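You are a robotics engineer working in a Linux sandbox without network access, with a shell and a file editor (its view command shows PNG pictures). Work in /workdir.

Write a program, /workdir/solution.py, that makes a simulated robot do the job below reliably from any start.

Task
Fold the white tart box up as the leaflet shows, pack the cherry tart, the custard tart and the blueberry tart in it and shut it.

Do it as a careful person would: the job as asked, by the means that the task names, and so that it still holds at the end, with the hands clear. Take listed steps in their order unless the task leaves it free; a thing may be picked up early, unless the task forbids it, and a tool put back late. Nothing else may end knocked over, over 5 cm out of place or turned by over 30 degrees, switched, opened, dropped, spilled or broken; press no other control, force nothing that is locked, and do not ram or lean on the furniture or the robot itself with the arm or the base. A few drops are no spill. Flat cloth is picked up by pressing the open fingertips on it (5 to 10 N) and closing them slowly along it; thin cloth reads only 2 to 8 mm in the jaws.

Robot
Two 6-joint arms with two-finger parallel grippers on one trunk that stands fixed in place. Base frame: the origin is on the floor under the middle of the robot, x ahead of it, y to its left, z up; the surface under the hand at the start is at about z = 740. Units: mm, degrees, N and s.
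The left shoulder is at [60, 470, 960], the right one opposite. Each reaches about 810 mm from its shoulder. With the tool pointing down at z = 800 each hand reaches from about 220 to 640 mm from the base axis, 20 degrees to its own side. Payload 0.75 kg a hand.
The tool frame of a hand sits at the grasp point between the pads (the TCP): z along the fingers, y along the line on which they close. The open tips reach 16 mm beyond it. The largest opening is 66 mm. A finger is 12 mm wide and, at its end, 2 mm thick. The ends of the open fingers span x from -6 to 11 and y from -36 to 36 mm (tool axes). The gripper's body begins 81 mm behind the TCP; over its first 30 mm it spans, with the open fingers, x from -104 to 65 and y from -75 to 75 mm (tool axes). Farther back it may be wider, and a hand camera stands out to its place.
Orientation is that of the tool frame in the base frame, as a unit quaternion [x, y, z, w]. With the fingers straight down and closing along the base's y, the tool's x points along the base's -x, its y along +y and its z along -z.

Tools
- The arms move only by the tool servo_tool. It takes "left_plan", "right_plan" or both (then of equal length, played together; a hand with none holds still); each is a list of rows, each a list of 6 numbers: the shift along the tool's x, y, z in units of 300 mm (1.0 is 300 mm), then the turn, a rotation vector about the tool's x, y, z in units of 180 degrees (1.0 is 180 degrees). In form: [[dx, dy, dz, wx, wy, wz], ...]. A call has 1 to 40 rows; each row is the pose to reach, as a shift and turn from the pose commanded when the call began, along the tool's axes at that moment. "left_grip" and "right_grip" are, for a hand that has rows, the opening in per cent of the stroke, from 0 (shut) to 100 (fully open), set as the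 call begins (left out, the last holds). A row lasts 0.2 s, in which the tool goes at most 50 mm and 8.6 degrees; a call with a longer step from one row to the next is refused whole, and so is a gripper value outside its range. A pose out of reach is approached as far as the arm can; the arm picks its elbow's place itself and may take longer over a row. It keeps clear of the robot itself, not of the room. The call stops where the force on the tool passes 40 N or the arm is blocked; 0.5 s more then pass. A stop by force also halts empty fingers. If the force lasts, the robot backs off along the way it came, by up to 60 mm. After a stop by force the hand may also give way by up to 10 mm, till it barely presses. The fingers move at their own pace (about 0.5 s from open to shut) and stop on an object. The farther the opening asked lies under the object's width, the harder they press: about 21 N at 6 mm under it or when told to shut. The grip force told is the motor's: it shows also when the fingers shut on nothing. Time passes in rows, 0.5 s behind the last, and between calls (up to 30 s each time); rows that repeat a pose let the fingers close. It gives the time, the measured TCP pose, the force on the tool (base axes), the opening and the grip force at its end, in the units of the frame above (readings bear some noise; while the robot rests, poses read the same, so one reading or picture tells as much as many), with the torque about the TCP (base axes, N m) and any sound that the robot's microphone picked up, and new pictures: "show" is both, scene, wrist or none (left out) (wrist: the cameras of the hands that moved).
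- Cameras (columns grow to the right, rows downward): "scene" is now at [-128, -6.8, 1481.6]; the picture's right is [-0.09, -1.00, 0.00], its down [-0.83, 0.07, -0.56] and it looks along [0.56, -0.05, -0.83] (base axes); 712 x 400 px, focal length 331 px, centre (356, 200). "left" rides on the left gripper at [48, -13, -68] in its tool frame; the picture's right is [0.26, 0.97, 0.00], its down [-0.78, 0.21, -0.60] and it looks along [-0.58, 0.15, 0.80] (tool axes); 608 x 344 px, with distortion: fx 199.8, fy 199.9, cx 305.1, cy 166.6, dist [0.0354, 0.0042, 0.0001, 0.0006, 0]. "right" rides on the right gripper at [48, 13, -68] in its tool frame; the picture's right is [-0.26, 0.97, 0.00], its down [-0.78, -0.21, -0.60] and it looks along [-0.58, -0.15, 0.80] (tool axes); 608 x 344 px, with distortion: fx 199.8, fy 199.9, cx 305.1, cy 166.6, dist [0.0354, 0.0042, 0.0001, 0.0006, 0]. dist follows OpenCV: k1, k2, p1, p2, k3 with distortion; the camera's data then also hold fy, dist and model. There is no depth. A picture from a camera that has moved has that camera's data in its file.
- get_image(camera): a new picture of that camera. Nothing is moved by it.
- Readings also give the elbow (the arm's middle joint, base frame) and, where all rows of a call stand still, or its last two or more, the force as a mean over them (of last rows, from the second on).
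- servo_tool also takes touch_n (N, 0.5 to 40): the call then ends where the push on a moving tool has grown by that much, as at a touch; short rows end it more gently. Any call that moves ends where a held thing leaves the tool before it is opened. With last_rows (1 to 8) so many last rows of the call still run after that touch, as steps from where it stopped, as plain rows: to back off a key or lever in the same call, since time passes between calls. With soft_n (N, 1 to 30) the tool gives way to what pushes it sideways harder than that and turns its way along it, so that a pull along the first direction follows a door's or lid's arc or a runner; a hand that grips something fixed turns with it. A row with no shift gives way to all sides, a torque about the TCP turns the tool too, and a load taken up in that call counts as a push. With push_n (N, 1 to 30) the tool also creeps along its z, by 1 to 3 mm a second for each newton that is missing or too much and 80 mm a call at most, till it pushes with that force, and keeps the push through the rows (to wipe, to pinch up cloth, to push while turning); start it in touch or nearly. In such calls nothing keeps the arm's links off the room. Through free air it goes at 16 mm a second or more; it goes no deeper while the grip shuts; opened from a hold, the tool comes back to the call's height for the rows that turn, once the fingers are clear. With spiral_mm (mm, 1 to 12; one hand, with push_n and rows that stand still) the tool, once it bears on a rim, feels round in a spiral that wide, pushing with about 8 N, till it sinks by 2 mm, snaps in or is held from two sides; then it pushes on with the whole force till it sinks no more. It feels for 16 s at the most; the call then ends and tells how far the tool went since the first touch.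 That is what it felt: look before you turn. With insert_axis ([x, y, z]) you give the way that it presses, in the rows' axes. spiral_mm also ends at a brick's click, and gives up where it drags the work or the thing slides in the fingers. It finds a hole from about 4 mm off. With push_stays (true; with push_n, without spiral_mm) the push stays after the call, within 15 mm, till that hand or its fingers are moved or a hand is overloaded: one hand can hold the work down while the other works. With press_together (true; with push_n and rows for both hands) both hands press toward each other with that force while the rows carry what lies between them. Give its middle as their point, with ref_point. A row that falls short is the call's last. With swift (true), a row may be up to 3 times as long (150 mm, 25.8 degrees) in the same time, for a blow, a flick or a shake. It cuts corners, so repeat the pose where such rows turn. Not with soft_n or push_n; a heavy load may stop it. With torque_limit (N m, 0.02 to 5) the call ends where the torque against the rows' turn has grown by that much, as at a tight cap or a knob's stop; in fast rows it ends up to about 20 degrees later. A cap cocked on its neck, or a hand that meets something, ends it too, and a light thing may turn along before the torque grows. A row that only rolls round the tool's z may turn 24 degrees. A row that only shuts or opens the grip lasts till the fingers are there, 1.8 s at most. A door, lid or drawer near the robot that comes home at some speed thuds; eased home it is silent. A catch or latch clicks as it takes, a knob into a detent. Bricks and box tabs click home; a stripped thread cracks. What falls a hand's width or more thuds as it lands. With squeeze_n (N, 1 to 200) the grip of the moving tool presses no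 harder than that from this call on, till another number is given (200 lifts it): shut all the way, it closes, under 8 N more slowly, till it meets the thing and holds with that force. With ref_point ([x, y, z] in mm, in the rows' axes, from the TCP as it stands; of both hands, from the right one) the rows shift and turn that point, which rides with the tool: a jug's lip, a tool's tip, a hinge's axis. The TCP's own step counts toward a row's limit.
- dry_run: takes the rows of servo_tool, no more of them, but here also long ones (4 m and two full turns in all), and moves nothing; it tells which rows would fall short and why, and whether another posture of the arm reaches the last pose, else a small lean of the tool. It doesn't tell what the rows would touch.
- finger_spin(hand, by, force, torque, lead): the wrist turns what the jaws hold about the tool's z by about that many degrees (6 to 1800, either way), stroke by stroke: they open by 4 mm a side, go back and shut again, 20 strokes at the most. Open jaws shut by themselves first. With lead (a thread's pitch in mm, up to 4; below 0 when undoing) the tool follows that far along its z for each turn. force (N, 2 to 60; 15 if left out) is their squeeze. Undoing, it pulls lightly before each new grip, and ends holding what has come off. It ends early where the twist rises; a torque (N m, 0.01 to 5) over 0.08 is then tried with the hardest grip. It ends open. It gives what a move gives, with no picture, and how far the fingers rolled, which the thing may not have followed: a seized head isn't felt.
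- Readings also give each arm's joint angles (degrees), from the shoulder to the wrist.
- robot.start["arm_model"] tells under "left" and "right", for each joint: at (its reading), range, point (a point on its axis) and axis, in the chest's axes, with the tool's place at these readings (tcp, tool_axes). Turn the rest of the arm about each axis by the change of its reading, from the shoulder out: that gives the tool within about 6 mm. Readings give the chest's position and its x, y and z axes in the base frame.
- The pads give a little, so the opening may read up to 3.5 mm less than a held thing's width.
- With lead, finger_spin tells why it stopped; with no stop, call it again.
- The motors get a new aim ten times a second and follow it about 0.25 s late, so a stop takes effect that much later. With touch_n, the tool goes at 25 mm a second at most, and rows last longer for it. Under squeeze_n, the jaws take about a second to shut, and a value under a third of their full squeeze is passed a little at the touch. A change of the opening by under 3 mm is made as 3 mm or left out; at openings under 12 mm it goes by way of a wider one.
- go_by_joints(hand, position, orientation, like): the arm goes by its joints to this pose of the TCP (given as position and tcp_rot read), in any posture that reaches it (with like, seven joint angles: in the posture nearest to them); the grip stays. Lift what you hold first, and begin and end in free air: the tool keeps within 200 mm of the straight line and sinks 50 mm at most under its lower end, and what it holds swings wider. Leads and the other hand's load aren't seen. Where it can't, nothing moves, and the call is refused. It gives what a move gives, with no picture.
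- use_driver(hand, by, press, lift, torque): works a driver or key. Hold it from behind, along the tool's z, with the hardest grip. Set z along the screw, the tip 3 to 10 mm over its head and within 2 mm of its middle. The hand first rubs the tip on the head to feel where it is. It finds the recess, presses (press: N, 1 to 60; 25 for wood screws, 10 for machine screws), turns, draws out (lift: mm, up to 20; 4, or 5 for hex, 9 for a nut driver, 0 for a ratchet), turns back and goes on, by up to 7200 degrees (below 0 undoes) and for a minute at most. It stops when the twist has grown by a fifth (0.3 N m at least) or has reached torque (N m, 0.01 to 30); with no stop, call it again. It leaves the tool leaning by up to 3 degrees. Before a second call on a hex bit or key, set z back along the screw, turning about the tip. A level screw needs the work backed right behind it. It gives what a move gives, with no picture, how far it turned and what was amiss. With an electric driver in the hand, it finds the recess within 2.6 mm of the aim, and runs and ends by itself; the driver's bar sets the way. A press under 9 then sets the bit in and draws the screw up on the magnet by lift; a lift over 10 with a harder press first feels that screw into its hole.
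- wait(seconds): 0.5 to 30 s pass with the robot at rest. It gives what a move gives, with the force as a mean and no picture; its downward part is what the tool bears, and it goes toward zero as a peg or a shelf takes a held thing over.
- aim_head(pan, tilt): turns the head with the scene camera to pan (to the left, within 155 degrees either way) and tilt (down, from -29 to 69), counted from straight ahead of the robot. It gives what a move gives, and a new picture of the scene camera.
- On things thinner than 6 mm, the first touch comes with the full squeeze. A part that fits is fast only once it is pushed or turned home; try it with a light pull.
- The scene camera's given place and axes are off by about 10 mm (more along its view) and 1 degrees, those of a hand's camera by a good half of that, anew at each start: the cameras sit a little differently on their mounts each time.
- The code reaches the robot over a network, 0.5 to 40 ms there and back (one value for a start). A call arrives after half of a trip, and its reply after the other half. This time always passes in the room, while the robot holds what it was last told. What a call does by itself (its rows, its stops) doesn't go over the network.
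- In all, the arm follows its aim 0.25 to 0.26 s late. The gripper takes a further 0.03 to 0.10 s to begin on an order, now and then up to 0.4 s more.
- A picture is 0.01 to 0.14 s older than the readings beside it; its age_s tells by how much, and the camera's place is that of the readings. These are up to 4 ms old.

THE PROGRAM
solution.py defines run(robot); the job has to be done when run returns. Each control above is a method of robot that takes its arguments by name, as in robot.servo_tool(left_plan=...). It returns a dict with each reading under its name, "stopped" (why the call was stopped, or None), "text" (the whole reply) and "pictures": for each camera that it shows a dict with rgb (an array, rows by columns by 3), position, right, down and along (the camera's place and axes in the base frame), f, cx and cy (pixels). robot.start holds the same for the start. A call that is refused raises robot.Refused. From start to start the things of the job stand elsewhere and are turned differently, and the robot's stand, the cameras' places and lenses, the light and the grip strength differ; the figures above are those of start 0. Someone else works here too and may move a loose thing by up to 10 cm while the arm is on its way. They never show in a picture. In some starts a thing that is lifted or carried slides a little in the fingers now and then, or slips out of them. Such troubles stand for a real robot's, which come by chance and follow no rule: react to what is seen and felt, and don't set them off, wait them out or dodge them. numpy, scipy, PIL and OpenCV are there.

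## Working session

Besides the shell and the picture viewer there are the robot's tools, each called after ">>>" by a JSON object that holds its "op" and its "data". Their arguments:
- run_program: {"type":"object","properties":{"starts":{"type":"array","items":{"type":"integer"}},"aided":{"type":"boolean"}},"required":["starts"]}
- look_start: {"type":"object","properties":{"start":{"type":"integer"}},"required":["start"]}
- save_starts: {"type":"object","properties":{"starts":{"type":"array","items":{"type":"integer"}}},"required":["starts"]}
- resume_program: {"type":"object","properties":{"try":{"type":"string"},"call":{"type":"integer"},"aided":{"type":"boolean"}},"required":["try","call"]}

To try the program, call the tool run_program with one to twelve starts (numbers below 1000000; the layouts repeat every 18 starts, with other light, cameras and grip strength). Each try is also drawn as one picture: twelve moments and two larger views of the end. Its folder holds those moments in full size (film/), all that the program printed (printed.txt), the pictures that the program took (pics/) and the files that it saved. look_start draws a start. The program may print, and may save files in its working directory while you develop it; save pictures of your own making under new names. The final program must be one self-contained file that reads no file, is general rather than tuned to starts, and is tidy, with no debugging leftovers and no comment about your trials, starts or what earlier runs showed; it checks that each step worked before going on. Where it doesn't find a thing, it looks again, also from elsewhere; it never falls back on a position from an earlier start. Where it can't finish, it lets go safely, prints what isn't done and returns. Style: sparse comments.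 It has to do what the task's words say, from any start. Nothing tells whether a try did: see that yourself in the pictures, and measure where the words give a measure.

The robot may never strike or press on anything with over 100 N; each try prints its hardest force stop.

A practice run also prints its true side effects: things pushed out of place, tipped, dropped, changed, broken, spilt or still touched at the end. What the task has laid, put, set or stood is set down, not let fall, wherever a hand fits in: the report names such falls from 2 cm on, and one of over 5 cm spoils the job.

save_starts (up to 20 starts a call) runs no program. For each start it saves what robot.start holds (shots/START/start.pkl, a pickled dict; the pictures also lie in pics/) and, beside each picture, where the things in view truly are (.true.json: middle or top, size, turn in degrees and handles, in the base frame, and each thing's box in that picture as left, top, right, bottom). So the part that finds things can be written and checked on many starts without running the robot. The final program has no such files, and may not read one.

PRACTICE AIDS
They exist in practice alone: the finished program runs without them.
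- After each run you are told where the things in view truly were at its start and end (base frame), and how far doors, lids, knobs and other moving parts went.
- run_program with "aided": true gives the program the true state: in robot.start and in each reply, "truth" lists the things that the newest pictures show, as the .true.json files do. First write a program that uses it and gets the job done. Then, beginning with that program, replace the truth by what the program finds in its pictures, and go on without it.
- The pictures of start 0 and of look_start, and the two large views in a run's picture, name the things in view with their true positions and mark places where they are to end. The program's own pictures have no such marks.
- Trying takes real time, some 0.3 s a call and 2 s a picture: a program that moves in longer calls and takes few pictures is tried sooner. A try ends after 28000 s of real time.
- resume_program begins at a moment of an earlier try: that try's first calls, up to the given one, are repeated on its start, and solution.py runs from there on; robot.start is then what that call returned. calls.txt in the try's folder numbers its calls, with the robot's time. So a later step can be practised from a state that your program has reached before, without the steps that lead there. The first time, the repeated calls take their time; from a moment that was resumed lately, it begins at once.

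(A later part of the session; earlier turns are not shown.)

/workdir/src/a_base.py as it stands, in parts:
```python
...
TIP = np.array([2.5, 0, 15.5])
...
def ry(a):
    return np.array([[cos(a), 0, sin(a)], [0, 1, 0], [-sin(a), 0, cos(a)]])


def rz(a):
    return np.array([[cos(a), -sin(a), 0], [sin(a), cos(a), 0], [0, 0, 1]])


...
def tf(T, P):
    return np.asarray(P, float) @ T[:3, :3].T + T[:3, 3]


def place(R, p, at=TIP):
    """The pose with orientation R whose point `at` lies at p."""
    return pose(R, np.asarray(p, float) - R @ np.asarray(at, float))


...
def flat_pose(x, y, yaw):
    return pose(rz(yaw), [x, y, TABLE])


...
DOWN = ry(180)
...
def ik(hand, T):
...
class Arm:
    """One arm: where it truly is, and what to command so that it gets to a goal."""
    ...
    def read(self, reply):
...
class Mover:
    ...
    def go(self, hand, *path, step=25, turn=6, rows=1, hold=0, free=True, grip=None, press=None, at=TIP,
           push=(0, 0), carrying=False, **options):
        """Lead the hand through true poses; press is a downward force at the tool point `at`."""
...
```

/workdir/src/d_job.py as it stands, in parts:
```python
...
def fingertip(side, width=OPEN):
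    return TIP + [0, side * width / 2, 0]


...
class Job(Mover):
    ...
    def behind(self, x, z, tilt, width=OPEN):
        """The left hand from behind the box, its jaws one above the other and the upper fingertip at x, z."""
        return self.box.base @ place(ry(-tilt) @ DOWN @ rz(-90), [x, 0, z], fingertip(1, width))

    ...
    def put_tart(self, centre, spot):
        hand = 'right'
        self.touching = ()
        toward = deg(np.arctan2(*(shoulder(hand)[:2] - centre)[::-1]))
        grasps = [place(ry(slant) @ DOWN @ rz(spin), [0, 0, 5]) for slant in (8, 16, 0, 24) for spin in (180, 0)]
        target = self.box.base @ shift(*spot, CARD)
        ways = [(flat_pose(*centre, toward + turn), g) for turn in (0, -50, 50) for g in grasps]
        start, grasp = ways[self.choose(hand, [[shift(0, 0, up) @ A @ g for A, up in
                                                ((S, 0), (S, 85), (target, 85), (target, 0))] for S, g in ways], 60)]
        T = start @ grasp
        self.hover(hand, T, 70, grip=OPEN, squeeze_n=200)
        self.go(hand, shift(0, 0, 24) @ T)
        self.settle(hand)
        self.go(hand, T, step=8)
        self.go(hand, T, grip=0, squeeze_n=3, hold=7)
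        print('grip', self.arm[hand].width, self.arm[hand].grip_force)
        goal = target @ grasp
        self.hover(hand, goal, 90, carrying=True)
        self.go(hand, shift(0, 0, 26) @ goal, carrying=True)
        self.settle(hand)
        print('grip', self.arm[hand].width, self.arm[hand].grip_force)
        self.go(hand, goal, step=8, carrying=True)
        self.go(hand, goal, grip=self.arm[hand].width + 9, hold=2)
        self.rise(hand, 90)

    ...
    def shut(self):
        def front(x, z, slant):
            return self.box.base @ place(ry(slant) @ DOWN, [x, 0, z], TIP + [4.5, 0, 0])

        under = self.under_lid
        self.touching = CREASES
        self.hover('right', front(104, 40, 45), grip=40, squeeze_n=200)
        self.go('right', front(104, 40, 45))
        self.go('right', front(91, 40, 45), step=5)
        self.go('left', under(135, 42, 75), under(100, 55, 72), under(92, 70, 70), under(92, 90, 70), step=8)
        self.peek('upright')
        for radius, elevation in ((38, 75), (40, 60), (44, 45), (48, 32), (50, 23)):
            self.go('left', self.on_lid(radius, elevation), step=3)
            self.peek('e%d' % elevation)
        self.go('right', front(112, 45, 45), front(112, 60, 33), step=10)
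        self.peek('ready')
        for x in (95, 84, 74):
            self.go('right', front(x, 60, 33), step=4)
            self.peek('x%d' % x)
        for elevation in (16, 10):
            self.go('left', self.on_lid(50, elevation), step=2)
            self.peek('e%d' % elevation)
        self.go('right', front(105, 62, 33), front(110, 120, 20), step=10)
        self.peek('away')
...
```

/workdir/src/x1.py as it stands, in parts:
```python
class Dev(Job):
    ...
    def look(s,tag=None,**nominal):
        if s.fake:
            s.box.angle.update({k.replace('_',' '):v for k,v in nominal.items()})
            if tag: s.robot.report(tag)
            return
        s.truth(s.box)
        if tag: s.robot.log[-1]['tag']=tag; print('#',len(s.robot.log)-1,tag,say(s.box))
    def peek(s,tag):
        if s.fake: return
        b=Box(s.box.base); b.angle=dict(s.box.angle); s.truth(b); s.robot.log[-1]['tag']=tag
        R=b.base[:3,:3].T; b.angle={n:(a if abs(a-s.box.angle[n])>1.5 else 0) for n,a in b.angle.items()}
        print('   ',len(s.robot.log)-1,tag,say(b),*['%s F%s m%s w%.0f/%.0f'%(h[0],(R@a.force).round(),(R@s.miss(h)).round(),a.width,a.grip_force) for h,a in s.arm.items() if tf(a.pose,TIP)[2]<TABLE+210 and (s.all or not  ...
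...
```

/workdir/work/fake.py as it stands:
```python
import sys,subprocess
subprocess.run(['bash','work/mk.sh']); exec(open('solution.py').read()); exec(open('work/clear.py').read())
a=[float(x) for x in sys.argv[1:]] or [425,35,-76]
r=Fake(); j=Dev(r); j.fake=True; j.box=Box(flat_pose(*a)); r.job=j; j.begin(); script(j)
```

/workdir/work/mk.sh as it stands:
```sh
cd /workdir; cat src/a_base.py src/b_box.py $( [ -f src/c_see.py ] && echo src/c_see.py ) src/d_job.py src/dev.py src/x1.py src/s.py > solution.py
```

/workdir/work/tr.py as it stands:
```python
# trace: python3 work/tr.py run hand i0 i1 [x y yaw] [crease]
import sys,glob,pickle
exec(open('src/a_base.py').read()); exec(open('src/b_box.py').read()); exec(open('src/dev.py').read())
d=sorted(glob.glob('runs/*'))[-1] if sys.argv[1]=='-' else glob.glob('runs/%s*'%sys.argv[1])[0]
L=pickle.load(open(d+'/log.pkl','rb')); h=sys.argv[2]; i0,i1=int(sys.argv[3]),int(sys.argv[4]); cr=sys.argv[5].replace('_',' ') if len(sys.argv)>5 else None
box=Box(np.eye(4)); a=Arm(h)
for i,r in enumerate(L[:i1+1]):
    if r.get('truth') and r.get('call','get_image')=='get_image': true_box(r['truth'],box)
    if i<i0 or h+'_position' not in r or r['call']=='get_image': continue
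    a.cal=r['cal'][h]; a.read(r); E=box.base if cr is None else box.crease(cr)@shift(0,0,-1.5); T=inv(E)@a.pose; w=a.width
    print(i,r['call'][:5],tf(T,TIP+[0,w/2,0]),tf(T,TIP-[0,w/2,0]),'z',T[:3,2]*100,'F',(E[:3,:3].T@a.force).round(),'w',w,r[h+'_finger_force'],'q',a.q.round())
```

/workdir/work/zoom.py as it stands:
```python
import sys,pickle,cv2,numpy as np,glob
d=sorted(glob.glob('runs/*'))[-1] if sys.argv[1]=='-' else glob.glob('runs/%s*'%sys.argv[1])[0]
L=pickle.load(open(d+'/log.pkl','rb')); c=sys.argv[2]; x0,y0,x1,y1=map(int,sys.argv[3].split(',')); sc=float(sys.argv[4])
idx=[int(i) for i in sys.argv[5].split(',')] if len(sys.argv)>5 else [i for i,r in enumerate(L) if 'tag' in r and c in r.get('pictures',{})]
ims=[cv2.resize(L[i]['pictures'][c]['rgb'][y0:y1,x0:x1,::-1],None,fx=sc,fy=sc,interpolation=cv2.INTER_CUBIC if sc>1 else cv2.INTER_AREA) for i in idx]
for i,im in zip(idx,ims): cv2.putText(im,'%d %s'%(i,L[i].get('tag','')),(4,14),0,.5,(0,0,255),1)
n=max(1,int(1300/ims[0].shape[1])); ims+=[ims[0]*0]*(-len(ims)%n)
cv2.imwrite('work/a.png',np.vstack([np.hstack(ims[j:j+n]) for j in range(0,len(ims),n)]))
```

```bash
cd /workdir && python3 work/tr.py - right 25 58 | cut -c1-150; python3 work/zoom.py - scene 200,100,480,300 2.2 12,14,41,76
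```

```text
26 servo [ 326.6 -175.5  190. ] [ 326.6 -175.5  190. ] z [   0.2    0.6 -100. ] F [-0.  0.  0.] w 0.0 22.0 q [ 16. -11. 124.  -3.  64.  16.]
27 servo [ 140.3 -201.4   68.5] [ 197.8 -169.1   68.5] z [   0.4   -0.5 -100. ] F [-1.  1. -1.] w 66.0 0.0 q [ 46.   9. 128.  -3.  41.   1.]
28 servo [ 141.6 -203.3   30.1] [ 199.4 -171.4   30.1] z [  -0.1   -0.  -100. ] F [ 1. -1.  1.] w 66.0 0.1 q [ 46.  15. 131.  -2.  33.   2.]
29 servo [ 141.2 -202.    29.4] [ 198.9 -170.    29.5] z [  -0.1    0.4 -100. ] F [1. 1. 1.] w 66.0 0.1 q [ 46.  15. 130.  -3.  33.   2.]
30 servo [ 140.8 -202.     4.7] [ 198.5 -170.1    4.8] z [   0.2   -0.2 -100. ] F [ 0.  1. -1.] w 66.0 0.0 q [ 46.  20. 130.  -3.  29.   2.]
31 servo [ 150.2 -195.6    5.8] [ 188.  -174.6    5.7] z [  -0.3    0.2 -100. ] F [-0.  1. -0.] w 43.2 13.6 q [ 46.  20. 130.  -2.  29.   1.]
32 servo [ 151.6 -196.5   88.8] [ 188.6 -175.9   88.8] z [  -0.     0.1 -100. ] F [-0.  1. -2.] w 42.3 3.1 q [ 46.   6. 128.  -3.  45.   1.]
33 servo [-36.1 -47.8  91.4] [-36.1  -5.5  91.5] z [   0.3    0.  -100. ] F [ 1. -2.  0.] w 42.3 3.2 q [ 57.  49.  54.  -3.  76. -49.]
34 servo [-37.1 -48.3  30.2] [-37.2  -6.   29.8] z [   0.6   -0.7 -100. ] F [ 2. -1. -0.] w 42.3 3.7 q [ 57.  54.  56.  -3.  69. -49.]
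35 servo [-37.2 -48.   30.4] [-37.2  -5.7  30.2] z [   0.3   -0.4 -100. ] F [ 2. -1. -2.] w 42.3 3.6 q [ 57.  54.  56.  -3.  69. -49.]
36 servo [-38.5 -46.1  33.7] [-38.5  -3.8  33.8] z [  -0.1    0.2 -100. ] F [-2.  2. -0.] w 42.3 3.2 q [ 57.  53.  56.  -3.  69. -49.]
37 servo [-38.1 -46.8  32.6] [-37.9  -4.5  32.5] z [   0.1   -0.1 -100. ] F [-2.  2. -0.] w 42.3 3.3 q [ 57.  54.  56.  -3.  69. -48.]
38 servo [-37.1 -47.8   6.7] [-37.2  -5.5   6.7] z [   0.1   -0.  -100. ] F [ 2. -2. -0.] w 42.3 2.6 q [ 57.  56.  57.  -3.  66. -49.]
39 servo [-38.1 -51.8   9. ] [-38.   -0.2   8.9] z [  -0.    -0.1 -100. ] F [ 2. -2. -0.] w 51.6 0.9 q [ 57.  56.  56.  -2.  66. -49.]
40 servo [-37.3 -51.8  87.1] [-37.4  -0.2  86.9] z [   0.4   -0.4 -100. ] F [-3.  3. -0.] w 51.6 0.8 q [ 57.  50.  53.  -3.  76. -49.]
42 servo [-37.6 -52.   87.1] [-37.3  -0.4  87.2] z [   0.1    0.1 -100. ] F [ 0.  1. -1.] w 51.6 0.2 q [ 57.  49.  54.  -3.  76. -48.]
43 servo [229.3  -1.3  72.5] [294.8   6.9  72.6] z [   0.2    0.3 -100. ] F [ 0. -3. -0.] w 66.0 0.1 q [24. 31. 91. -3. 57.  2.]
44 servo [229.3  -1.1  27.9] [294.8   7.2  27.9] z [   0.     0.3 -100. ] F [ 0.  1. -0.] w 66.0 0.0 q [24. 36. 92. -3. 51.  1.]
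45 servo [229.4  -2.1  28.5] [294.9   6.   28.7] z [   0.3   -0.4 -100. ] F [ 1.  0. -1.] w 66.0 0.1 q [24. 36. 92. -3. 51.  2.]
46 servo [229.3  -0.5  28.7] [294.8   7.5  28.7] z [   0.     0.3 -100. ] F [-0.  2. -0.] w 66.0 0.0 q [24. 36. 92. -3. 51.  2.]
47 servo [229.2  -1.6  28.9] [294.6   6.9  28.9] z [  -0.     0.1 -100. ] F [-1.  1. -1.] w 66.0 0.1 q [24. 36. 92. -3. 51.  1.]
48 servo [229.6  -0.6   4.5] [295.1   7.5   4.6] z [   0.1    0.3 -100. ] F [ 0.  1. -1.] w 66.0 0.1 q [24. 39. 92. -3. 48.  2.]
49 servo [240.1  -0.2   4. ] [284.1   5.3   4.1] z [   0.1    0.1 -100. ] F [ 0.  0. -0.] w 44.4 2.3 q [24. 39. 92. -3. 48.  2.]
50 servo [239.4   0.1  88.6] [283.5   5.8  88.4] z [  -0.2   -0.3 -100. ] F [-0.  0. -1.] w 44.4 2.1 q [24. 30. 89. -2. 60.  1.]
51 servo [ 31.8 -48.4  88.3] [31.6 -4.  88.3] z [   0.1   -0.1 -100. ] F [-2.  1. -1.] w 44.4 2.4 q [ 51.  39.  72.  -3.  68. -55.]
52 servo [ 32.9 -47.5  34.7] [32.9 -3.1 34.8] z [  -0.     0.1 -100. ] F [ 0. -1. -0.] w 44.4 2.5 q [ 51.  44.  74.  -3.  60. -55.]
53 servo [ 32.9 -47.7  33.7] [33.  -3.3 33.8] z [  -0.     0.1 -100. ] F [-1.  3. -1.] w 44.4 2.6 q [ 51.  44.  74.  -3.  60. -55.]
54 servo [ 32.9 -48.8  33.3] [32.9 -4.4 33.2] z [   0.2   -0.2 -100. ] F [-1.  0. -1.] w 44.4 2.8 q [ 51.  44.  74.  -3.  60. -54.]
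55 servo [ 32.4 -47.8  33.6] [32.4 -3.4 33.7] z [  -0.     0.1 -100. ] F [-1.  0. -1.] w 44.4 2.7 q [ 51.  44.  74.  -3.  60. -55.]
56 servo [ 32.5 -48.2   7.9] [32.5 -3.8  7.9] z [   0.2    0.  -100. ] F [ 1. -2. -0.] w 44.4 2.3 q [ 51.  47.  74.  -3.  57. -54.]
57 servo [ 31.8 -52.    8.9] [31.8  1.4  8.9] z [  -0.1    0.1 -100. ] F [ 1. -1. -0.] w 53.4 0.4 q [ 51.  47.  74.  -3.  57. -55.]
58 servo [ 32.  -52.1  89.1] [32.2  1.3 89.1] z [  -0.    0. -100.] F [-2.  2. -0.] w 53.4 0.1 q [ 51.  39.  72.  -3.  68. -54.]
```

View /workdir/work/a.png

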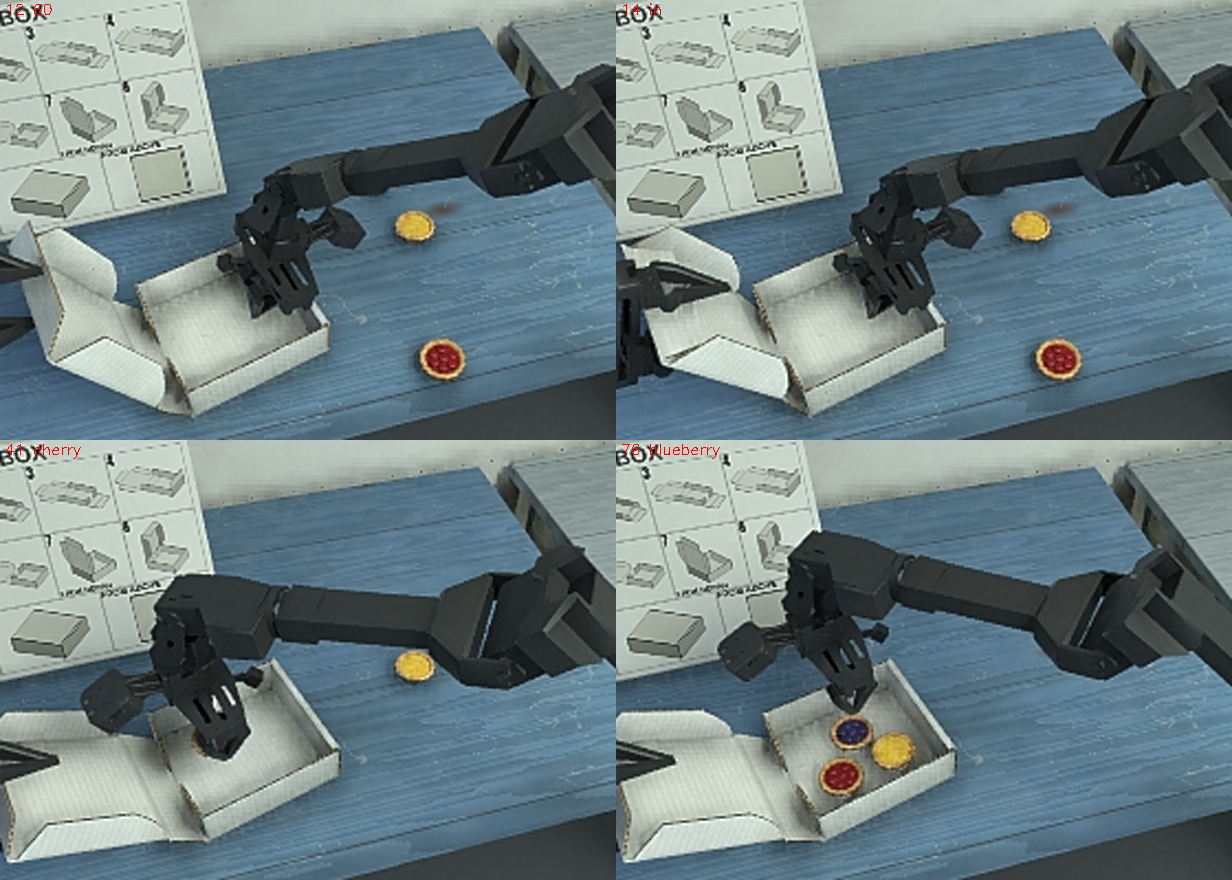

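```bash
cd /workdir && python3 - <<'E'
s=open('src/d_job.py').read()
s=s.replace("[x, 0, z], fingertip(1, width))","[x, 0, z], fingertip(-1, width))")
s=s.replace("""        self.go(hand, T, grip=0, squeeze_n=3, hold=7)
""","""        for width in (50, 46.5, 43, 39.5):
            self.go(hand, T, grip=width, squeeze_n=3.5, hold=2)
            print('grip', self.arm[hand].width, self.arm[hand].grip_force)
            if self.arm[hand].grip_force > 1.8:
                break
""").replace("grip=self.arm[hand].width + 9, hold=2)","grip=63, squeeze_n=200, hold=2)")
open('src/d_job.py','w').write(s)
E
python3 work/fake.py | grep -v grip
```

```text
raised                 t= 32 table 8 l rail | box -25 l lump/far wing
free                   t= 40 box 6 r finger+1/inner
cherry                 t= 64 hands 32 lump | deck 24 r cam | box 6 r finger+1/near side
custard                t= 91 box 6 r finger+1/near side
blueberry              t=117 joint 7 r J2 | box 4 r finger-1/far side
shut                   t=164 J5 19 l | table 8 l rail
```

>>> {"op": "resume_program", "data": {"try": "051_start8", "call": 547, "aided": true}}

```text
start 8: the program ran to its end; ended at 972 s after 124 calls; force stops 0; side effects: tart box lid is still touched; picture: runs/053_start8/film.png
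truly, at the start (base frame, mm): white tart box middle [397.0, 5.0, 741.0], turned -4.0 degrees; cherry tart middle [278.0, -252.0, 751.0], turned 103.0 degrees; white tart box inside top [397.0, 6.0, 743.0], turned -4.0 degrees; custard tart middle [487.0, -296.0, 751.0], turned 114.0 degrees; blueberry tart middle [589.0, -265.0, 751.0], turned 117.0 degrees; white tart box left side middle [286.0, 12.0, 741.0], turned to -0.0 degrees (shut 90.0, open 0.0); white tart box left back ear middle [294.0, 127.0, 741.0], turned to 0.0 degrees (shut 90.0, open 0.0); white tart box left front ear middle [279.0, -103.0, 741.0], turned to -0.0 degrees (shut 90.0, open 0.0); white tart box back wall middle [404.0, 120.0, 741.0], turned to -0.0 degrees (shut 90.0, open 0.0); white tart box inner wall middle [385.0, -170.0, 741.0], turned to -0.0 degrees (shut 90.0, open 0.0); white tart box front wall middle [389.0, -111.0, 741.0], turned to -0.0 degrees (shut 90.0, open 0.0); white tart box wall top middle [387.0, -141.0, 741.0], turned to -0.0 degrees (shut 90.0, open 0.0); white tart box left lid wing middle [312.0, 240.0, 741.0], turned to 0.0 degrees (shut 90.0, open 0.0); white tart box right side middle [507.0, -3.0, 741.0], turned to -0.0 degrees (shut 90.0, open 0.0); white tart box lid middle [411.0, 230.0, 741.0], turned to 0.0 degrees (shut 90.0, open 0.0); white tart box right back ear middle [514.0, 112.0, 741.0], turned to 0.0 degrees (shut 90.0, open 0.0)
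truly, at the end (base frame, mm): white tart box middle [407.0, -24.0, 741.0], turned 14.0 degrees; cherry tart middle [370.0, 27.0, 754.0], turned 160.0 degrees; white tart box inside top [407.0, -22.0, 743.0], turned 14.0 degrees; custard tart middle [384.0, -47.0, 754.0], turned -164.0 degrees; blueberry tart middle [433.0, -3.0, 754.0], turned 150.0 degrees; white tart box lid middle [383.0, 73.0, 870.0], turned to 40.4 degrees (shut 90.0, open 0.0); white tart box back wall middle [383.0, 75.0, 765.0], turned to 60.3 degrees (shut 90.0, open 0.0); white tart box left lid wing middle [312.0, 34.0, 870.0], turned to 92.4 degrees (shut 90.0, open 0.0); white tart box wall top middle [427.0, -108.0, 795.0], turned to 82.2 degrees (shut 90.0, open 0.0); white tart box left back ear middle [333.0, 47.0, 768.0], turned to 87.5 degrees (shut 90.0, open 0.0); white tart box right lid wing middle [465.0, 71.0, 870.0], turned to 90.0 degrees (shut 90.0, open 0.0); white tart box inner wall middle [427.0, -104.0, 769.0], turned to 97.0 degrees (shut 90.0, open 0.0); white tart box right back ear middle [439.0, 73.0, 768.0], turned to 88.2 degrees (shut 90.0, open 0.0); white tart box front wall middle [428.0, -111.0, 768.0], turned to 89.5 degrees (shut 90.0, open 0.0); white tart box lid flap middle [392.0, 36.0, 954.0], turned to 76.9 degrees (shut 90.0, open 0.0); white tart box left side middle [325.0, -44.0, 768.0], turned to 89.2 degrees (shut 90.0, open 0.0)
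truly, parts that move: white tart box left side turns from 90 (shut) to 0 (open) degrees: -0 at the start, -0 to 89.3 on the way, 89.2 at the end; white tart box left back ear turns from 90 (shut) to 0 (open) degrees: 0 at the start, 0 to 90.1 on the way, 87.5 at the end; white tart box left front ear turns from 90 (shut) to 0 (open) degrees: -0 at the start, -0 to -0 on the way, -0 at the end; white tart box back wall turns from 90 (shut) to 0 (open) degrees: -0 at the start, -0 to 90.5 on the way, 60.3 at the end; white tart box inner wall turns from 90 (shut) to 0 (open) degrees: -0 at the start, -0 to 97.7 on the way, 97 at the end; white tart box front wall turns from 90 (shut) to 0 (open) degrees: -0 at the start, -0 to 89.5 on the way, 89.5 at the end; white tart box wall top turns from 90 (shut) to 0 (open) degrees: -0 at the start, -0 to 82.2 on the way, 82.2 at the end; white tart box left lid wing turns from 90 (shut) to 0 (open) degrees: 0 at the start, 0 to 93.3 on the way, 92.4 at the end
9 1.3
# 64 custard (388.6 -5.8 -75.5) top=82 inn=98 bac=43 fla=59 ns=89 nw=93 nbe=86 fs=90 fw=90 fbe=87
grip 50.1 0.3
  NOTE 74 stopped in row 5 (right hand): the held thing left the tool
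grip 46.2 2.1
grip 46.2 2.1
grip 46.2 1.7
# 85 blueberry (388.6 -5.8 -75.5) top=82 inn=98 bac=43 fla=59 ns=89 nw=93 nbe=86 fs=90 fw=90 fbe=87
    91 upright (399.1 -13.2 -74.2) bac=83 lid=3 nbe=89 fbe=89 l F[-2. -1. -1.] m[-0.  1.  4.] w66/0 r F[ 5. -3. 15.] m[ 4. 12. 19.] w40/1
    93 e75 (399.4 -13.1 -74.0) bac=90 lid=4 nbe=90 fbe=90 l F[ 0.  1. -1.] m[2. 3. 5.] w66/0 r F[ 4. -3. 15.] m[ 4. 12. 19.] w40/1
    95 e60 (399.4 -13.1 -74.0) bac=90 lid=13 nbe=90 fbe=90 l F[-4. -0. -0.] m[-0.  4.  4.] w66/0 r F[ 4. -2. 15.] m[ 4. 12. 18.] w40/2
    97 e45 (399.4 -13.1 -74.0) bac=90 lid=29 nbe=90 fbe=90 l F[-2. -0. -0.] m[1. 3. 4.] w66/0 r F[ 4. -3. 15.] m[ 4. 12. 18.] w40/2
    99 e32 (399.4 -13.1 -74.0) bac=90 lid=44 nbe=90 fbe=90 l F[-3.  0.  0.] m[-0.  3.  3.] w66/0 r F[ 5. -4. 15.] m[ 4. 12. 18.] w40/1
    101 e23 (399.3 -12.9 -74.1) bac=90 lid=56 nbe=90 fbe=90 l F[-1.  0.  1.] m[-0.  2.  1.] w66/1 r F[ 4. -2. 15.] m[ 4. 12. 18.] w40/1
    103 ready (399.3 -13.7 -74.3) bac=90 lid=56 nbe=90 fbe=90 l F[-0.  0.  0.] m[-0.  2.  2.] w66/0 r F[0. 1. 0.] m[-1. -1. -2.] w40/0
    105 x95 (399.3 -13.9 -74.1) bac=90 lid=56 nbe=90 fbe=90 l F[-1. -0.  0.] m[0. 2. 2.] w66/0 r F[ 0.  2. -1.] m[ 1. -0. -2.] w40/0
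    107 x84 (400.2 -13.1 -73.7) bac=90 lid=56 nbe=90 fbe=90 l F[-1.  0.  1.] m[0. 2. 2.] w66/0 r F[ 3. -0.  1.] m[ 7.  3. -1.] w40/1
    109 x74 (400.3 -12.6 -73.7) bac=90 lid=56 fla=61 nbe=90 fbe=90 l F[-5. -0.  4.] m[0. 2. 2.] w66/0 r F[ 3. -1.  3.] m[10.  5.  0.] w40/1
    111 e16 (403.1 -19.0 -74.9) bac=90 lid=53 fla=73 nbe=90 fbe=90 l F[-2.  1.  5.] m[4. 4. 9.] w66/1 r F[2. 0. 0.] m[8. 4. 0.] w40/0
    113 e10 (405.1 -22.0 -74.9) bac=90 lid=53 fla=74 nbe=90 fbe=90 l F[-5. -1. 11.] m[ 5.  5. 14.] w66/0 r F[ 3.  1. -2.] m[10.  5. -0.] w40/0
    115 away (405.1 -22.0 -74.9) bac=90 lid=56 fla=33 nbe=90 fbe=90 l F[-3.  0.  8.] m[ 5.  4. 10.] w66/1 r F[ 1. -1. -2.] m[ 4. -0. -3.] w40/0
    117 e3 (405.1 -22.0 -74.9) bac=90 lid=63 fla=10 nbe=90 fbe=90 l F[-4. -1. 12.] m[ 5.  4. 13.] w66/1 r F[ 5. -3.  0.] m[ 9.  1. -3.] w40/1
    120 pressed (409.9 -24.4 -76.5) bac=84 lid=67 fla=131 nbe=89 fbe=89 l F[-3.  1.  7.] m[ 2. 10. 12.] w66/1 r F[ 6. -1.  3.] m[17.  8. -6.] w40/0
# 124 shut (406.9 -24.3 -76.4) fro=90 top=82 inn=97 bac=60 lid=40 fla=77 ns=89 nw=92 nbe=88 fs=90 fw=90 fbe=88
```

```bash
cd /workdir && head -32 runs/053_start8/printed.txt | cut -c1-170; python3 work/zoom.py - scene 200,100,420,280 1.9 14,19,91,97,101,109,111,113,117
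```

```text
# 3 begin (395.0 -21.3 -75.1) top=82 inn=98 bac=18 lid=-1 fla=59 ns=89 nw=93 nbe=86 fs=90 fw=90 fbe=87
    11 45 (395.0 -21.3 -75.1) bac=41 lid=5 l F[-1. -0. -2.] m[ 0. -2. -2.] w0/23
    13 60 (395.0 -21.3 -75.1) bac=54 lid=9 l F[-1. -0. -0.] m[-2. -1.  1.] w66/0
    15 in (395.0 -21.3 -75.1) bac=62 lid=8 l F[-0. -1. -0.] m[-1.  1. -1.] w66/0
    17 up (395.0 -21.3 -75.1) bac=90 lid=8 nbe=90 fbe=90 l F[-3.  0. -0.] m[-1.  1. -2.] w66/0
# 20 raised (390.1 -3.0 -75.1) top=82 inn=98 bac=43 fla=59 ns=89 nw=93 nbe=86 fs=90 fw=90 fbe=87
# 25 free (388.5 -5.5 -75.4) top=82 inn=98 bac=43 fla=59 ns=89 nw=93 nbe=86 fs=90 fw=90 fbe=87
grip 50.1 0.0
  NOTE 33 stopped in row 4 (right hand): the held thing left the tool
grip 46.5 1.5
grip 43.8 2.6
grip 43.8 2.6
grip 43.8 3.0
# 45 cherry (388.6 -5.8 -75.5) top=82 inn=98 bac=43 fla=59 ns=89 nw=93 nbe=86 fs=90 fw=90 fbe=87
grip 49.8 0.6
  NOTE 54 stopped in row 5 (right hand): the held thing left the tool
grip 45.9 1.9
grip 45.9 1.9
grip 45.9 1.3
# 64 custard (388.6 -5.8 -75.5) top=82 inn=98 bac=43 fla=59 ns=89 nw=93 nbe=86 fs=90 fw=90 fbe=87
grip 50.1 0.3
  NOTE 74 stopped in row 5 (right hand): the held thing left the tool
grip 46.2 2.1
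grip 46.2 2.1
grip 46.2 1.7
# 85 blueberry (388.6 -5.8 -75.5) top=82 inn=98 bac=43 fla=59 ns=89 nw=93 nbe=86 fs=90 fw=90 fbe=87
    91 upright (399.1 -13.2 -74.2) bac=83 lid=3 nbe=89 fbe=89 l F[-2. -1. -1.] m[-0.  1.  4.] w66/0 r F[ 5. -3. 15.] m[ 4. 12. 19.] w40/1
    93 e75 (399.4 -13.1 -74.0) bac=90 lid=4 nbe=90 fbe=90 l F[ 0.  1. -1.] m[2. 3. 5.] w66/0 r F[ 4. -3. 15.] m[ 4. 12. 19.] w40/1
    95 e60 (399.4 -13.1 -74.0) bac=90 lid=13 nbe=90 fbe=90 l F[-4. -0. -0.] m[-0.  4.  4.] w66/0 r F[ 4. -2. 15.] m[ 4. 12. 18.] w40/2
    97 e45 (399.4 -13.1 -74.0) bac=90 lid=29 nbe=90 fbe=90 l F[-2. -0. -0.] m[1. 3. 4.] w66/0 r F[ 4. -3. 15.] m[ 4. 12. 18.] w40/2
    99 e32 (399.4 -13.1 -74.0) bac=90 lid=44 nbe=90 fbe=90 l F[-3.  0.  0.] m[-0.  3.  3.] w66/0 r F[ 5. -4. 15.] m[ 4. 12. 18.] w40/1
    101 e23 (399.3 -12.9 -74.1) bac=90 lid=56 nbe=90 fbe=90 l F[-1.  0.  1.] m[-0.  2.  1.] w66/1 r F[ 4. -2. 15.] m[ 4. 12. 18.] w40/1Traceback (most recent call last):
  File "/workdir/work/zoom.py", line 5, in <module>
    ims=[cv2.resize(L[i]['pictures'][c]['rgb'][y0:y1,x0:x1,::-1],None,fx=sc,fy=sc,interpolation=cv2.INTER_CUBIC if sc>1 else cv2.INTER_AREA) for i in idx]
                    ~~~~~~~~~~~~~~~~^^^
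KeyError: 'scene'
```

View /workdir/work/a.png

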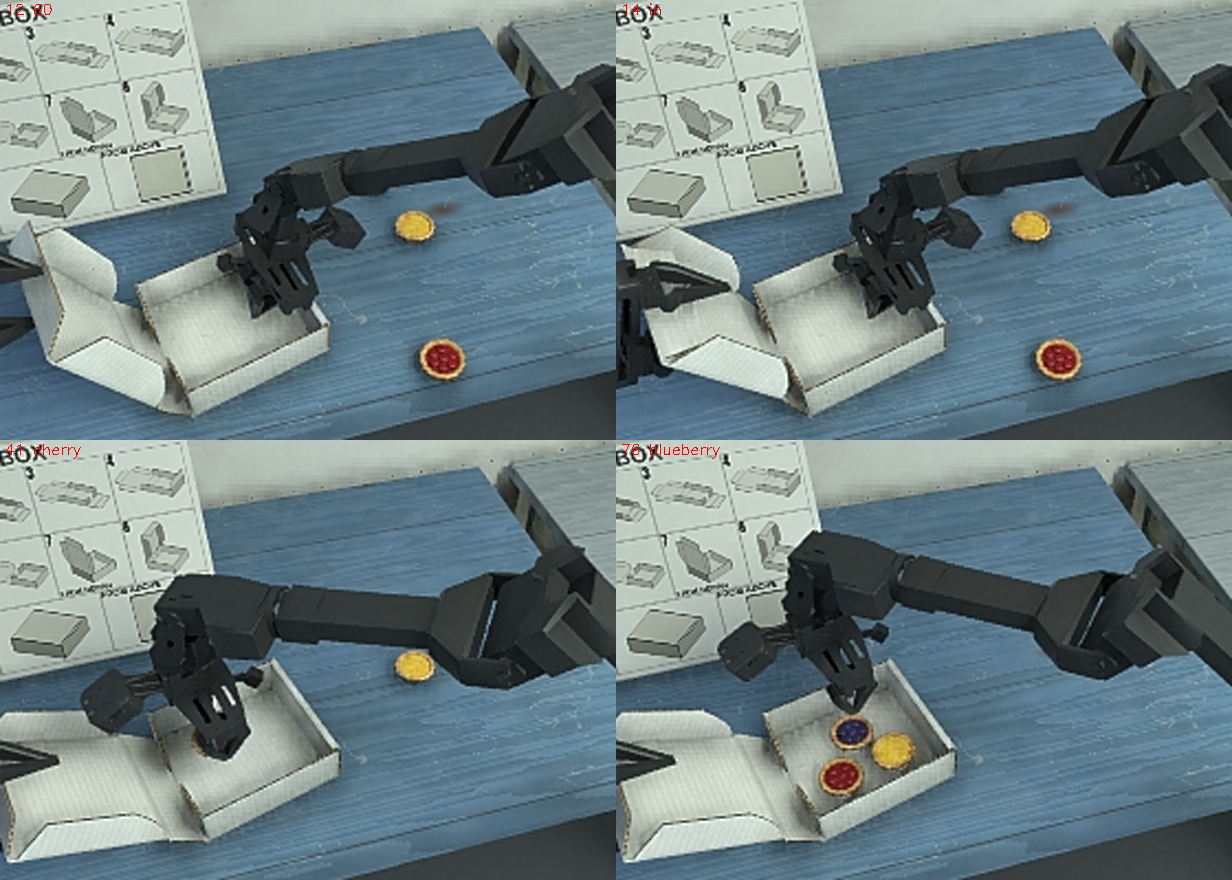

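```bash
cd /workdir && python3 work/zoom.py - scene 200,110,420,280 1.9 20,91,101,109,113,117
```

```text
(no output)
```

View /workdir/work/a.png

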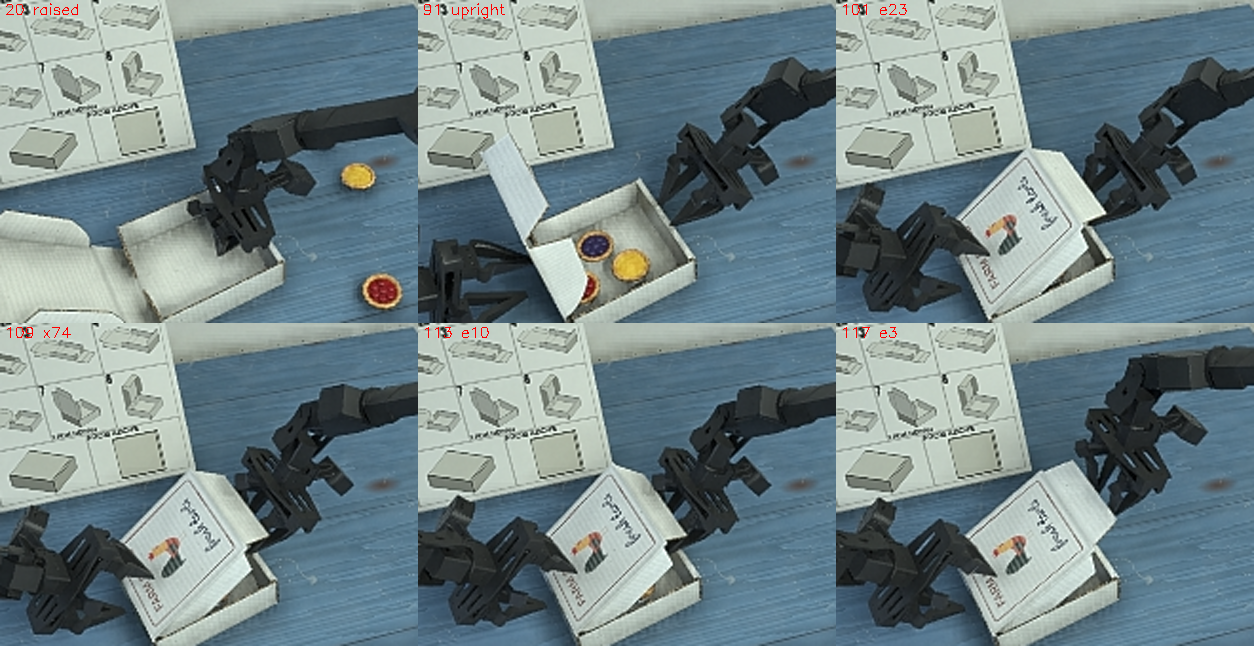

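```bash
cd /workdir && python3 work/tr.py - right 86 91 | cut -c1-150;python3 work/tr.py - right 102 102 | cut -c1-150; python3 work/tr.py - left 16 19 | cut -c1-150; python3 - <<'E'
import pickle,numpy as np
exec(open('src/a_base.py').read())
np.set_printoptions(precision=1,suppress=True,linewidth=200)
L=pickle.load(open('runs/053_start8/log.pkl','rb'))
for i in (87,88,89,90): r=L[i]; print(r['right_wrist_torque'],r['right_force'],ik('right',r['goal']['right']),r['right_joint angles'])
a=Arm('right'); a.cal=r['cal']['right']; a.read(r); print(tf(a.pose,[[-118,0,-95],[-118,0,-145],[0,75,-78],[0,-75,-78]])-[0,0,740])
E
```

```text
86 servo [  0.5  60.7 103.1] [  0.5  -2.3 102.8] z [   0.3    0.6 -100. ] F [ 3. -3. -2.] w 63.0 0.1 q [ 54.  59.  31.  -3.  88. 130.]
87 servo [107.3  21.  101.3] [107.2 -19.2 101.1] z [-70.5   0.3 -70.9] F [ 1.  1. -1.] w 40.2 0.0 q [30. 32. 96. 54. 53. 69.]
88 servo [104.5  26.3  55.4] [103.8 -14.5  55.1] z [-72.2   1.8 -69.2] F [ 2. -7. 15.] w 40.8 2.4 q [29. 39. 96. 60. 50. 62.]
89 servo [99.1 32.8 55.6] [97.7 -8.  55. ] z [-72.3   3.5 -69. ] F [ 5. -4. 16.] w 40.8 1.4 q [30. 39. 95. 61. 49. 63.]
90 servo [99.  32.6 55.7] [97.6 -7.9 55.1] z [-72.2   3.5 -69.1] F [ 5. -3. 15.] w 40.5 1.4 q [30. 39. 95. 61. 49. 63.]
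102 servo [105.5   8.1  56.2] [104.7 -32.1  55.8] z [-54.    2.  -84.1] F [0. 1. 0.] w 40.2 0.1 q [33. 35. 95. 41. 47. 79.]
16 servo [-107.9    0.7   29.2] [-85.3   0.8  90.9] z [ 93.9   0.3 -34.5] F [-3.  0. -0.] w 65.7 0.0 q [ 37.  37. 124. 140.  55. -76.]
18 wait [-108.     0.8   29.3] [-85.4   0.9  91. ] z [ 93.9   0.3 -34.5] F [-1.  0. -1.] w 65.7 0.0 q [ 37.  37. 124. 140.  55. -76.]
19 servo [-208.7    0.    24.9] [-191.6    0.3   88.3] z [ 96.6   0.3 -26. ] F [ 0.  0. -1.] w 65.7 0.0 q [ 22.  39. 138. 130.  73. -87.]
[0.05, 0.06, 0.04] [1.6, -0.3, -1.2] [28.2 33.1 95.8 57.  55.  67.5] [29.6, 32.3, 0.0, 96.4, 54.2, 53.4, 69.1]
[0.02, 0.39, 0.05] [-6.4, -3.8, 14.8] [28.2 41.2 95.8 62.3 50.9 58.7] [29.4, 38.8, 0.0, 96.3, 60.3, 50.2, 61.5]
[0.11, 0.53, 0.11] [-2.3, -5.6, 16.0] [29.8 41.6 94.8 62.7 50.1 60. ] [30.0, 39.4, 0.0, 95.1, 60.9, 49.3, 62.4]
[0.1, 0.49, 0.16] [-1.6, -5.5, 15.1] [29.8 41.6 94.8 62.7 50.1 60. ] [30.1, 39.4, 0.0, 95.0, 60.8, 49.3, 62.4]
[[ 460.8 -257.    44.6]
 [ 468.2 -292.4   79.1]
 [ 512.5 -149.4  119.3]
 [ 366.1 -182.   117. ]]
```

```bash
cd /workdir && python3 - <<'E'
s=open('src/d_job.py').read()
s=s.replace("place(ry(slant) @ DOWN, [x, 0, z], TIP + [4.5, 0, 0])","place(ry(slant) @ DOWN @ rz(180), [x, 0, z], TIP - [4.5, 0, 0])")
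s=s.replace("""        self.go('right', front(104, 40, 45))
""","""        self.look('over')
        self.go('right', front(104, 40, 45))
        self.peek('down')
""")
s=s.replace("""        self.peek('upright')
""","""        self.look('upright')
""").replace("""        self.go('right', front(112, 45, 45), front(112, 60, 33), step=10)
        self.peek('ready')""","""        self.go('right', front(112, 45, 45), front(112, 60, 33), step=10)
        self.look('ready')""")
open('src/d_job.py','w').write(s)
E
cat > src/s.py <<'E'
def script(s):
    if s.fake: s.box.base=flat_pose(388,-5,-76); s.box.angle.update({'near side':90,'far side':90,'near wing':93,'far wing':95,'flap':60,'inner':98,'top':81,'front':90,'near front ear':90,'far front ear':90,'near back ear':87,'far back ear':87,'back':43})
    s.all=True
    s.shut(); s.look('shut')
E
python3 work/fake.py | grep -v grip; grep -v "servo_tool$\|get_image$\|wait$\|go_by_joints$" runs/053_start8/calls.txt | head
```

```text
over                   t=  6 
upright                t= 20 table 8 l rail
ready                  t= 29 table 20 l rail
shut                   t= 52 J5 19 l
```

>>> {"op": "resume_program", "data": {"try": "053_start8", "call": 632, "aided": true}}

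```text
start 8: the program ran to its end; ended at 980 s after 44 calls; force stops 0; side effects: tart box flap is still touched; picture: runs/054_start8/film.png
truly, at the start (base frame, mm): white tart box middle [397.0, 5.0, 741.0], turned -4.0 degrees; cherry tart middle [278.0, -252.0, 751.0], turned 103.0 degrees; white tart box inside top [397.0, 6.0, 743.0], turned -4.0 degrees; custard tart middle [487.0, -296.0, 751.0], turned 114.0 degrees; blueberry tart middle [589.0, -265.0, 751.0], turned 117.0 degrees; white tart box left side middle [286.0, 12.0, 741.0], turned to -0.0 degrees (shut 90.0, open 0.0); white tart box left back ear middle [294.0, 127.0, 741.0], turned to 0.0 degrees (shut 90.0, open 0.0); white tart box left front ear middle [279.0, -103.0, 741.0], turned to -0.0 degrees (shut 90.0, open 0.0); white tart box back wall middle [404.0, 120.0, 741.0], turned to -0.0 degrees (shut 90.0, open 0.0); white tart box inner wall middle [385.0, -170.0, 741.0], turned to -0.0 degrees (shut 90.0, open 0.0); white tart box front wall middle [389.0, -111.0, 741.0], turned to -0.0 degrees (shut 90.0, open 0.0); white tart box wall top middle [387.0, -141.0, 741.0], turned to -0.0 degrees (shut 90.0, open 0.0); white tart box left lid wing middle [312.0, 240.0, 741.0], turned to 0.0 degrees (shut 90.0, open 0.0); white tart box right side middle [507.0, -3.0, 741.0], turned to -0.0 degrees (shut 90.0, open 0.0); white tart box lid middle [411.0, 230.0, 741.0], turned to 0.0 degrees (shut 90.0, open 0.0); white tart box right back ear middle [514.0, 112.0, 741.0], turned to 0.0 degrees (shut 90.0, open 0.0)
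truly, at the end (base frame, mm): white tart box middle [403.0, -15.0, 741.0], turned 15.0 degrees; custard tart middle [382.0, -39.0, 754.0], turned -162.0 degrees; white tart box lid flap middle [424.0, -90.0, 877.0], turned to -5.6 degrees (shut 90.0, open 0.0); white tart box back wall middle [379.0, 73.0, 768.0], turned to 84.9 degrees (shut 90.0, open 0.0); white tart box lid middle [398.0, 2.0, 830.0], turned to 70.0 degrees (shut 90.0, open 0.0); white tart box wall top middle [426.0, -98.0, 795.0], turned to 81.7 degrees (shut 90.0, open 0.0); white tart box left back ear middle [327.0, 53.0, 768.0], turned to 89.3 degrees (shut 90.0, open 0.0); white tart box right back ear middle [433.0, 82.0, 768.0], turned to 89.4 degrees (shut 90.0, open 0.0); white tart box inner wall middle [425.0, -95.0, 769.0], turned to 97.4 degrees (shut 90.0, open 0.0); white tart box front wall middle [427.0, -101.0, 768.0], turned to 89.5 degrees (shut 90.0, open 0.0); white tart box left lid wing middle [326.0, -31.0, 813.0], turned to 93.2 degrees (shut 90.0, open 0.0); white tart box right lid wing middle [478.0, 11.0, 813.0], turned to 90.0 degrees (shut 90.0, open 0.0); white tart box left side middle [322.0, -38.0, 768.0], turned to 89.2 degrees (shut 90.0, open 0.0); white tart box right side middle [484.0, 7.0, 768.0], turned to 90.4 degrees (shut 90.0, open 0.0); leaflet middle [721.0, 162.0, 873.0], turned -88.0 degrees
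truly, parts that move: white tart box left side turns from 90 (shut) to 0 (open) degrees: -0 at the start, -0 to 89.3 on the way, 89.2 at the end; white tart box left back ear turns from 90 (shut) to 0 (open) degrees: 0 at the start, 0 to 90.6 on the way, 89.3 at the end; white tart box left front ear turns from 90 (shut) to 0 (open) degrees: -0 at the start, -0 to -0 on the way, -0 at the end; white tart box back wall turns from 90 (shut) to 0 (open) degrees: -0 at the start, -0 to 90.5 on the way, 84.9 at the end; white tart box inner wall turns from 90 (shut) to 0 (open) degrees: -0 at the start, -0 to 97.7 on the way, 97.4 at the end; white tart box front wall turns from 90 (shut) to 0 (open) degrees: -0 at the start, -0 to 89.5 on the way, 89.5 at the end; white tart box wall top turns from 90 (shut) to 0 (open) degrees: -0 at the start, -0 to 81.7 on the way, 81.7 at the end; white tart box left lid wing turns from 90 (shut) to 0 (open) degrees: 0 at the start, 0 to 93.3 on the way, 93.2 at the end
# 3 begin (388.6 -5.8 -75.5) top=82 inn=98 bac=42 fla=59 ns=89 nw=93 nbe=86 fs=90 fw=90 fbe=87
# 6 over (388.6 -5.8 -75.5) top=82 inn=98 bac=42 fla=59 ns=89 nw=93 nbe=86 fs=90 fw=90 fbe=87
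    8 down (390.8 -1.4 -74.9)  l F[ 0. -0.  0.] m[-1. -0. -1.] w66/0 r F[ 5. -6. 18.] m[-3.  7. 18.] w41/3
# 11 upright (400.2 -11.7 -74.6) top=82 inn=98 bac=82 lid=2 fla=59 ns=89 nw=93 nbe=89 fs=90 fw=90 fbe=89
    13 e75 (400.2 -11.7 -74.6) bac=90 lid=13 l F[-1.  1.  0.] m[-3.  3. -6.] w66/0 r F[ 4. -3. 18.] m[ 3. 14. 18.] w40/1
    15 e60 (400.2 -11.7 -74.6) bac=90 lid=26 l F[-2.  1.  1.] m[-2.  4. -1.] w66/0 r F[ 3. -2. 18.] m[ 3. 14. 18.] w40/1
    17 e45 (400.2 -11.5 -74.6) bac=90 lid=44 l F[-1.  1. -0.] m[-2.  3. -4.] w66/0 r F[ 4. -2. 18.] m[ 3. 14. 18.] w40/1
    19 e32 (400.2 -11.5 -74.6) bac=90 lid=54 l F[-0.  2.  1.] m[0. 0. 1.] w66/0 r F[ 5. -2. 19.] m[ 3. 14. 18.] w40/0
    21 e23 (400.2 -11.5 -74.6) bac=90 lid=64 l F[-1.  1.  0.] m[ 1. -1.  1.] w66/0 r F[ 4. -1. 19.] m[ 3. 14. 18.] w40/0
# 23 ready (400.2 -11.7 -74.6) top=82 inn=98 bac=90 lid=64 fla=59 ns=89 nw=93 nbe=90 fs=90 fw=90 fbe=90
    25 x95 (400.2 -11.7 -74.6)  l F[0. 1. 1.] m[ 1. -1.  1.] w66/1 r F[-1. -1. -2.] m[  0.  -5. -11.] w40/0
    27 x84 (401.0 -11.2 -74.5) fla=61 l F[-1.  1.  3.] m[ 1. -1.  1.] w66/0 r F[1. 2. 0.] m[ 5.  2. -6.] w40/0
    29 x74 (402.1 -10.2 -74.2) fla=65 l F[-4. -1.  5.] m[0. 1. 2.] w66/0 r F[ 5. -2.  3.] m[13.  5. -6.] w41/2
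    31 e16 (404.2 -12.5 -74.6) fla=65 l F[-4. -1. 11.] m[1. 3. 7.] w66/1 r F[5. 1. 3.] m[14.  6. -5.] w40/0
    33 e10 (407.2 -15.8 -75.1) lid=62 fla=68 l F[-8. -1. 14.] m[ 3.  6. 13.] w66/1 r F[5. 0. 4.] m[16.  8. -3.] w40/0
    35 away (407.4 -15.8 -75.3) lid=67 l F[-2.  1.  4.] m[2. 4. 8.] w66/0 r F[ 2. -0.  0.] m[ 4. -0. -3.] w40/0
    37 e3 (404.0 -14.9 -74.2) bac=89 lid=89 fla=-6 l F[ 3.  1. -0.] m[ 0. -2. -2.] w66/1 r F[-0. -1.  1.] m[ 1. -1. -3.] w40/0
    40 pressed (404.0 -14.9 -74.2) bac=88 lid=91 fla=-29 l F[ 1.  0. -1.] m[-1. -3. -3.] w66/0 r F[ 1. -1. 11.] m[-4.  1.  2.] w40/0
# 44 shut (403.0 -15.2 -74.5) top=82 inn=97 bac=85 lid=70 fla=-6 ns=89 nw=93 nbe=89 fs=90 fw=90 fbe=89
```

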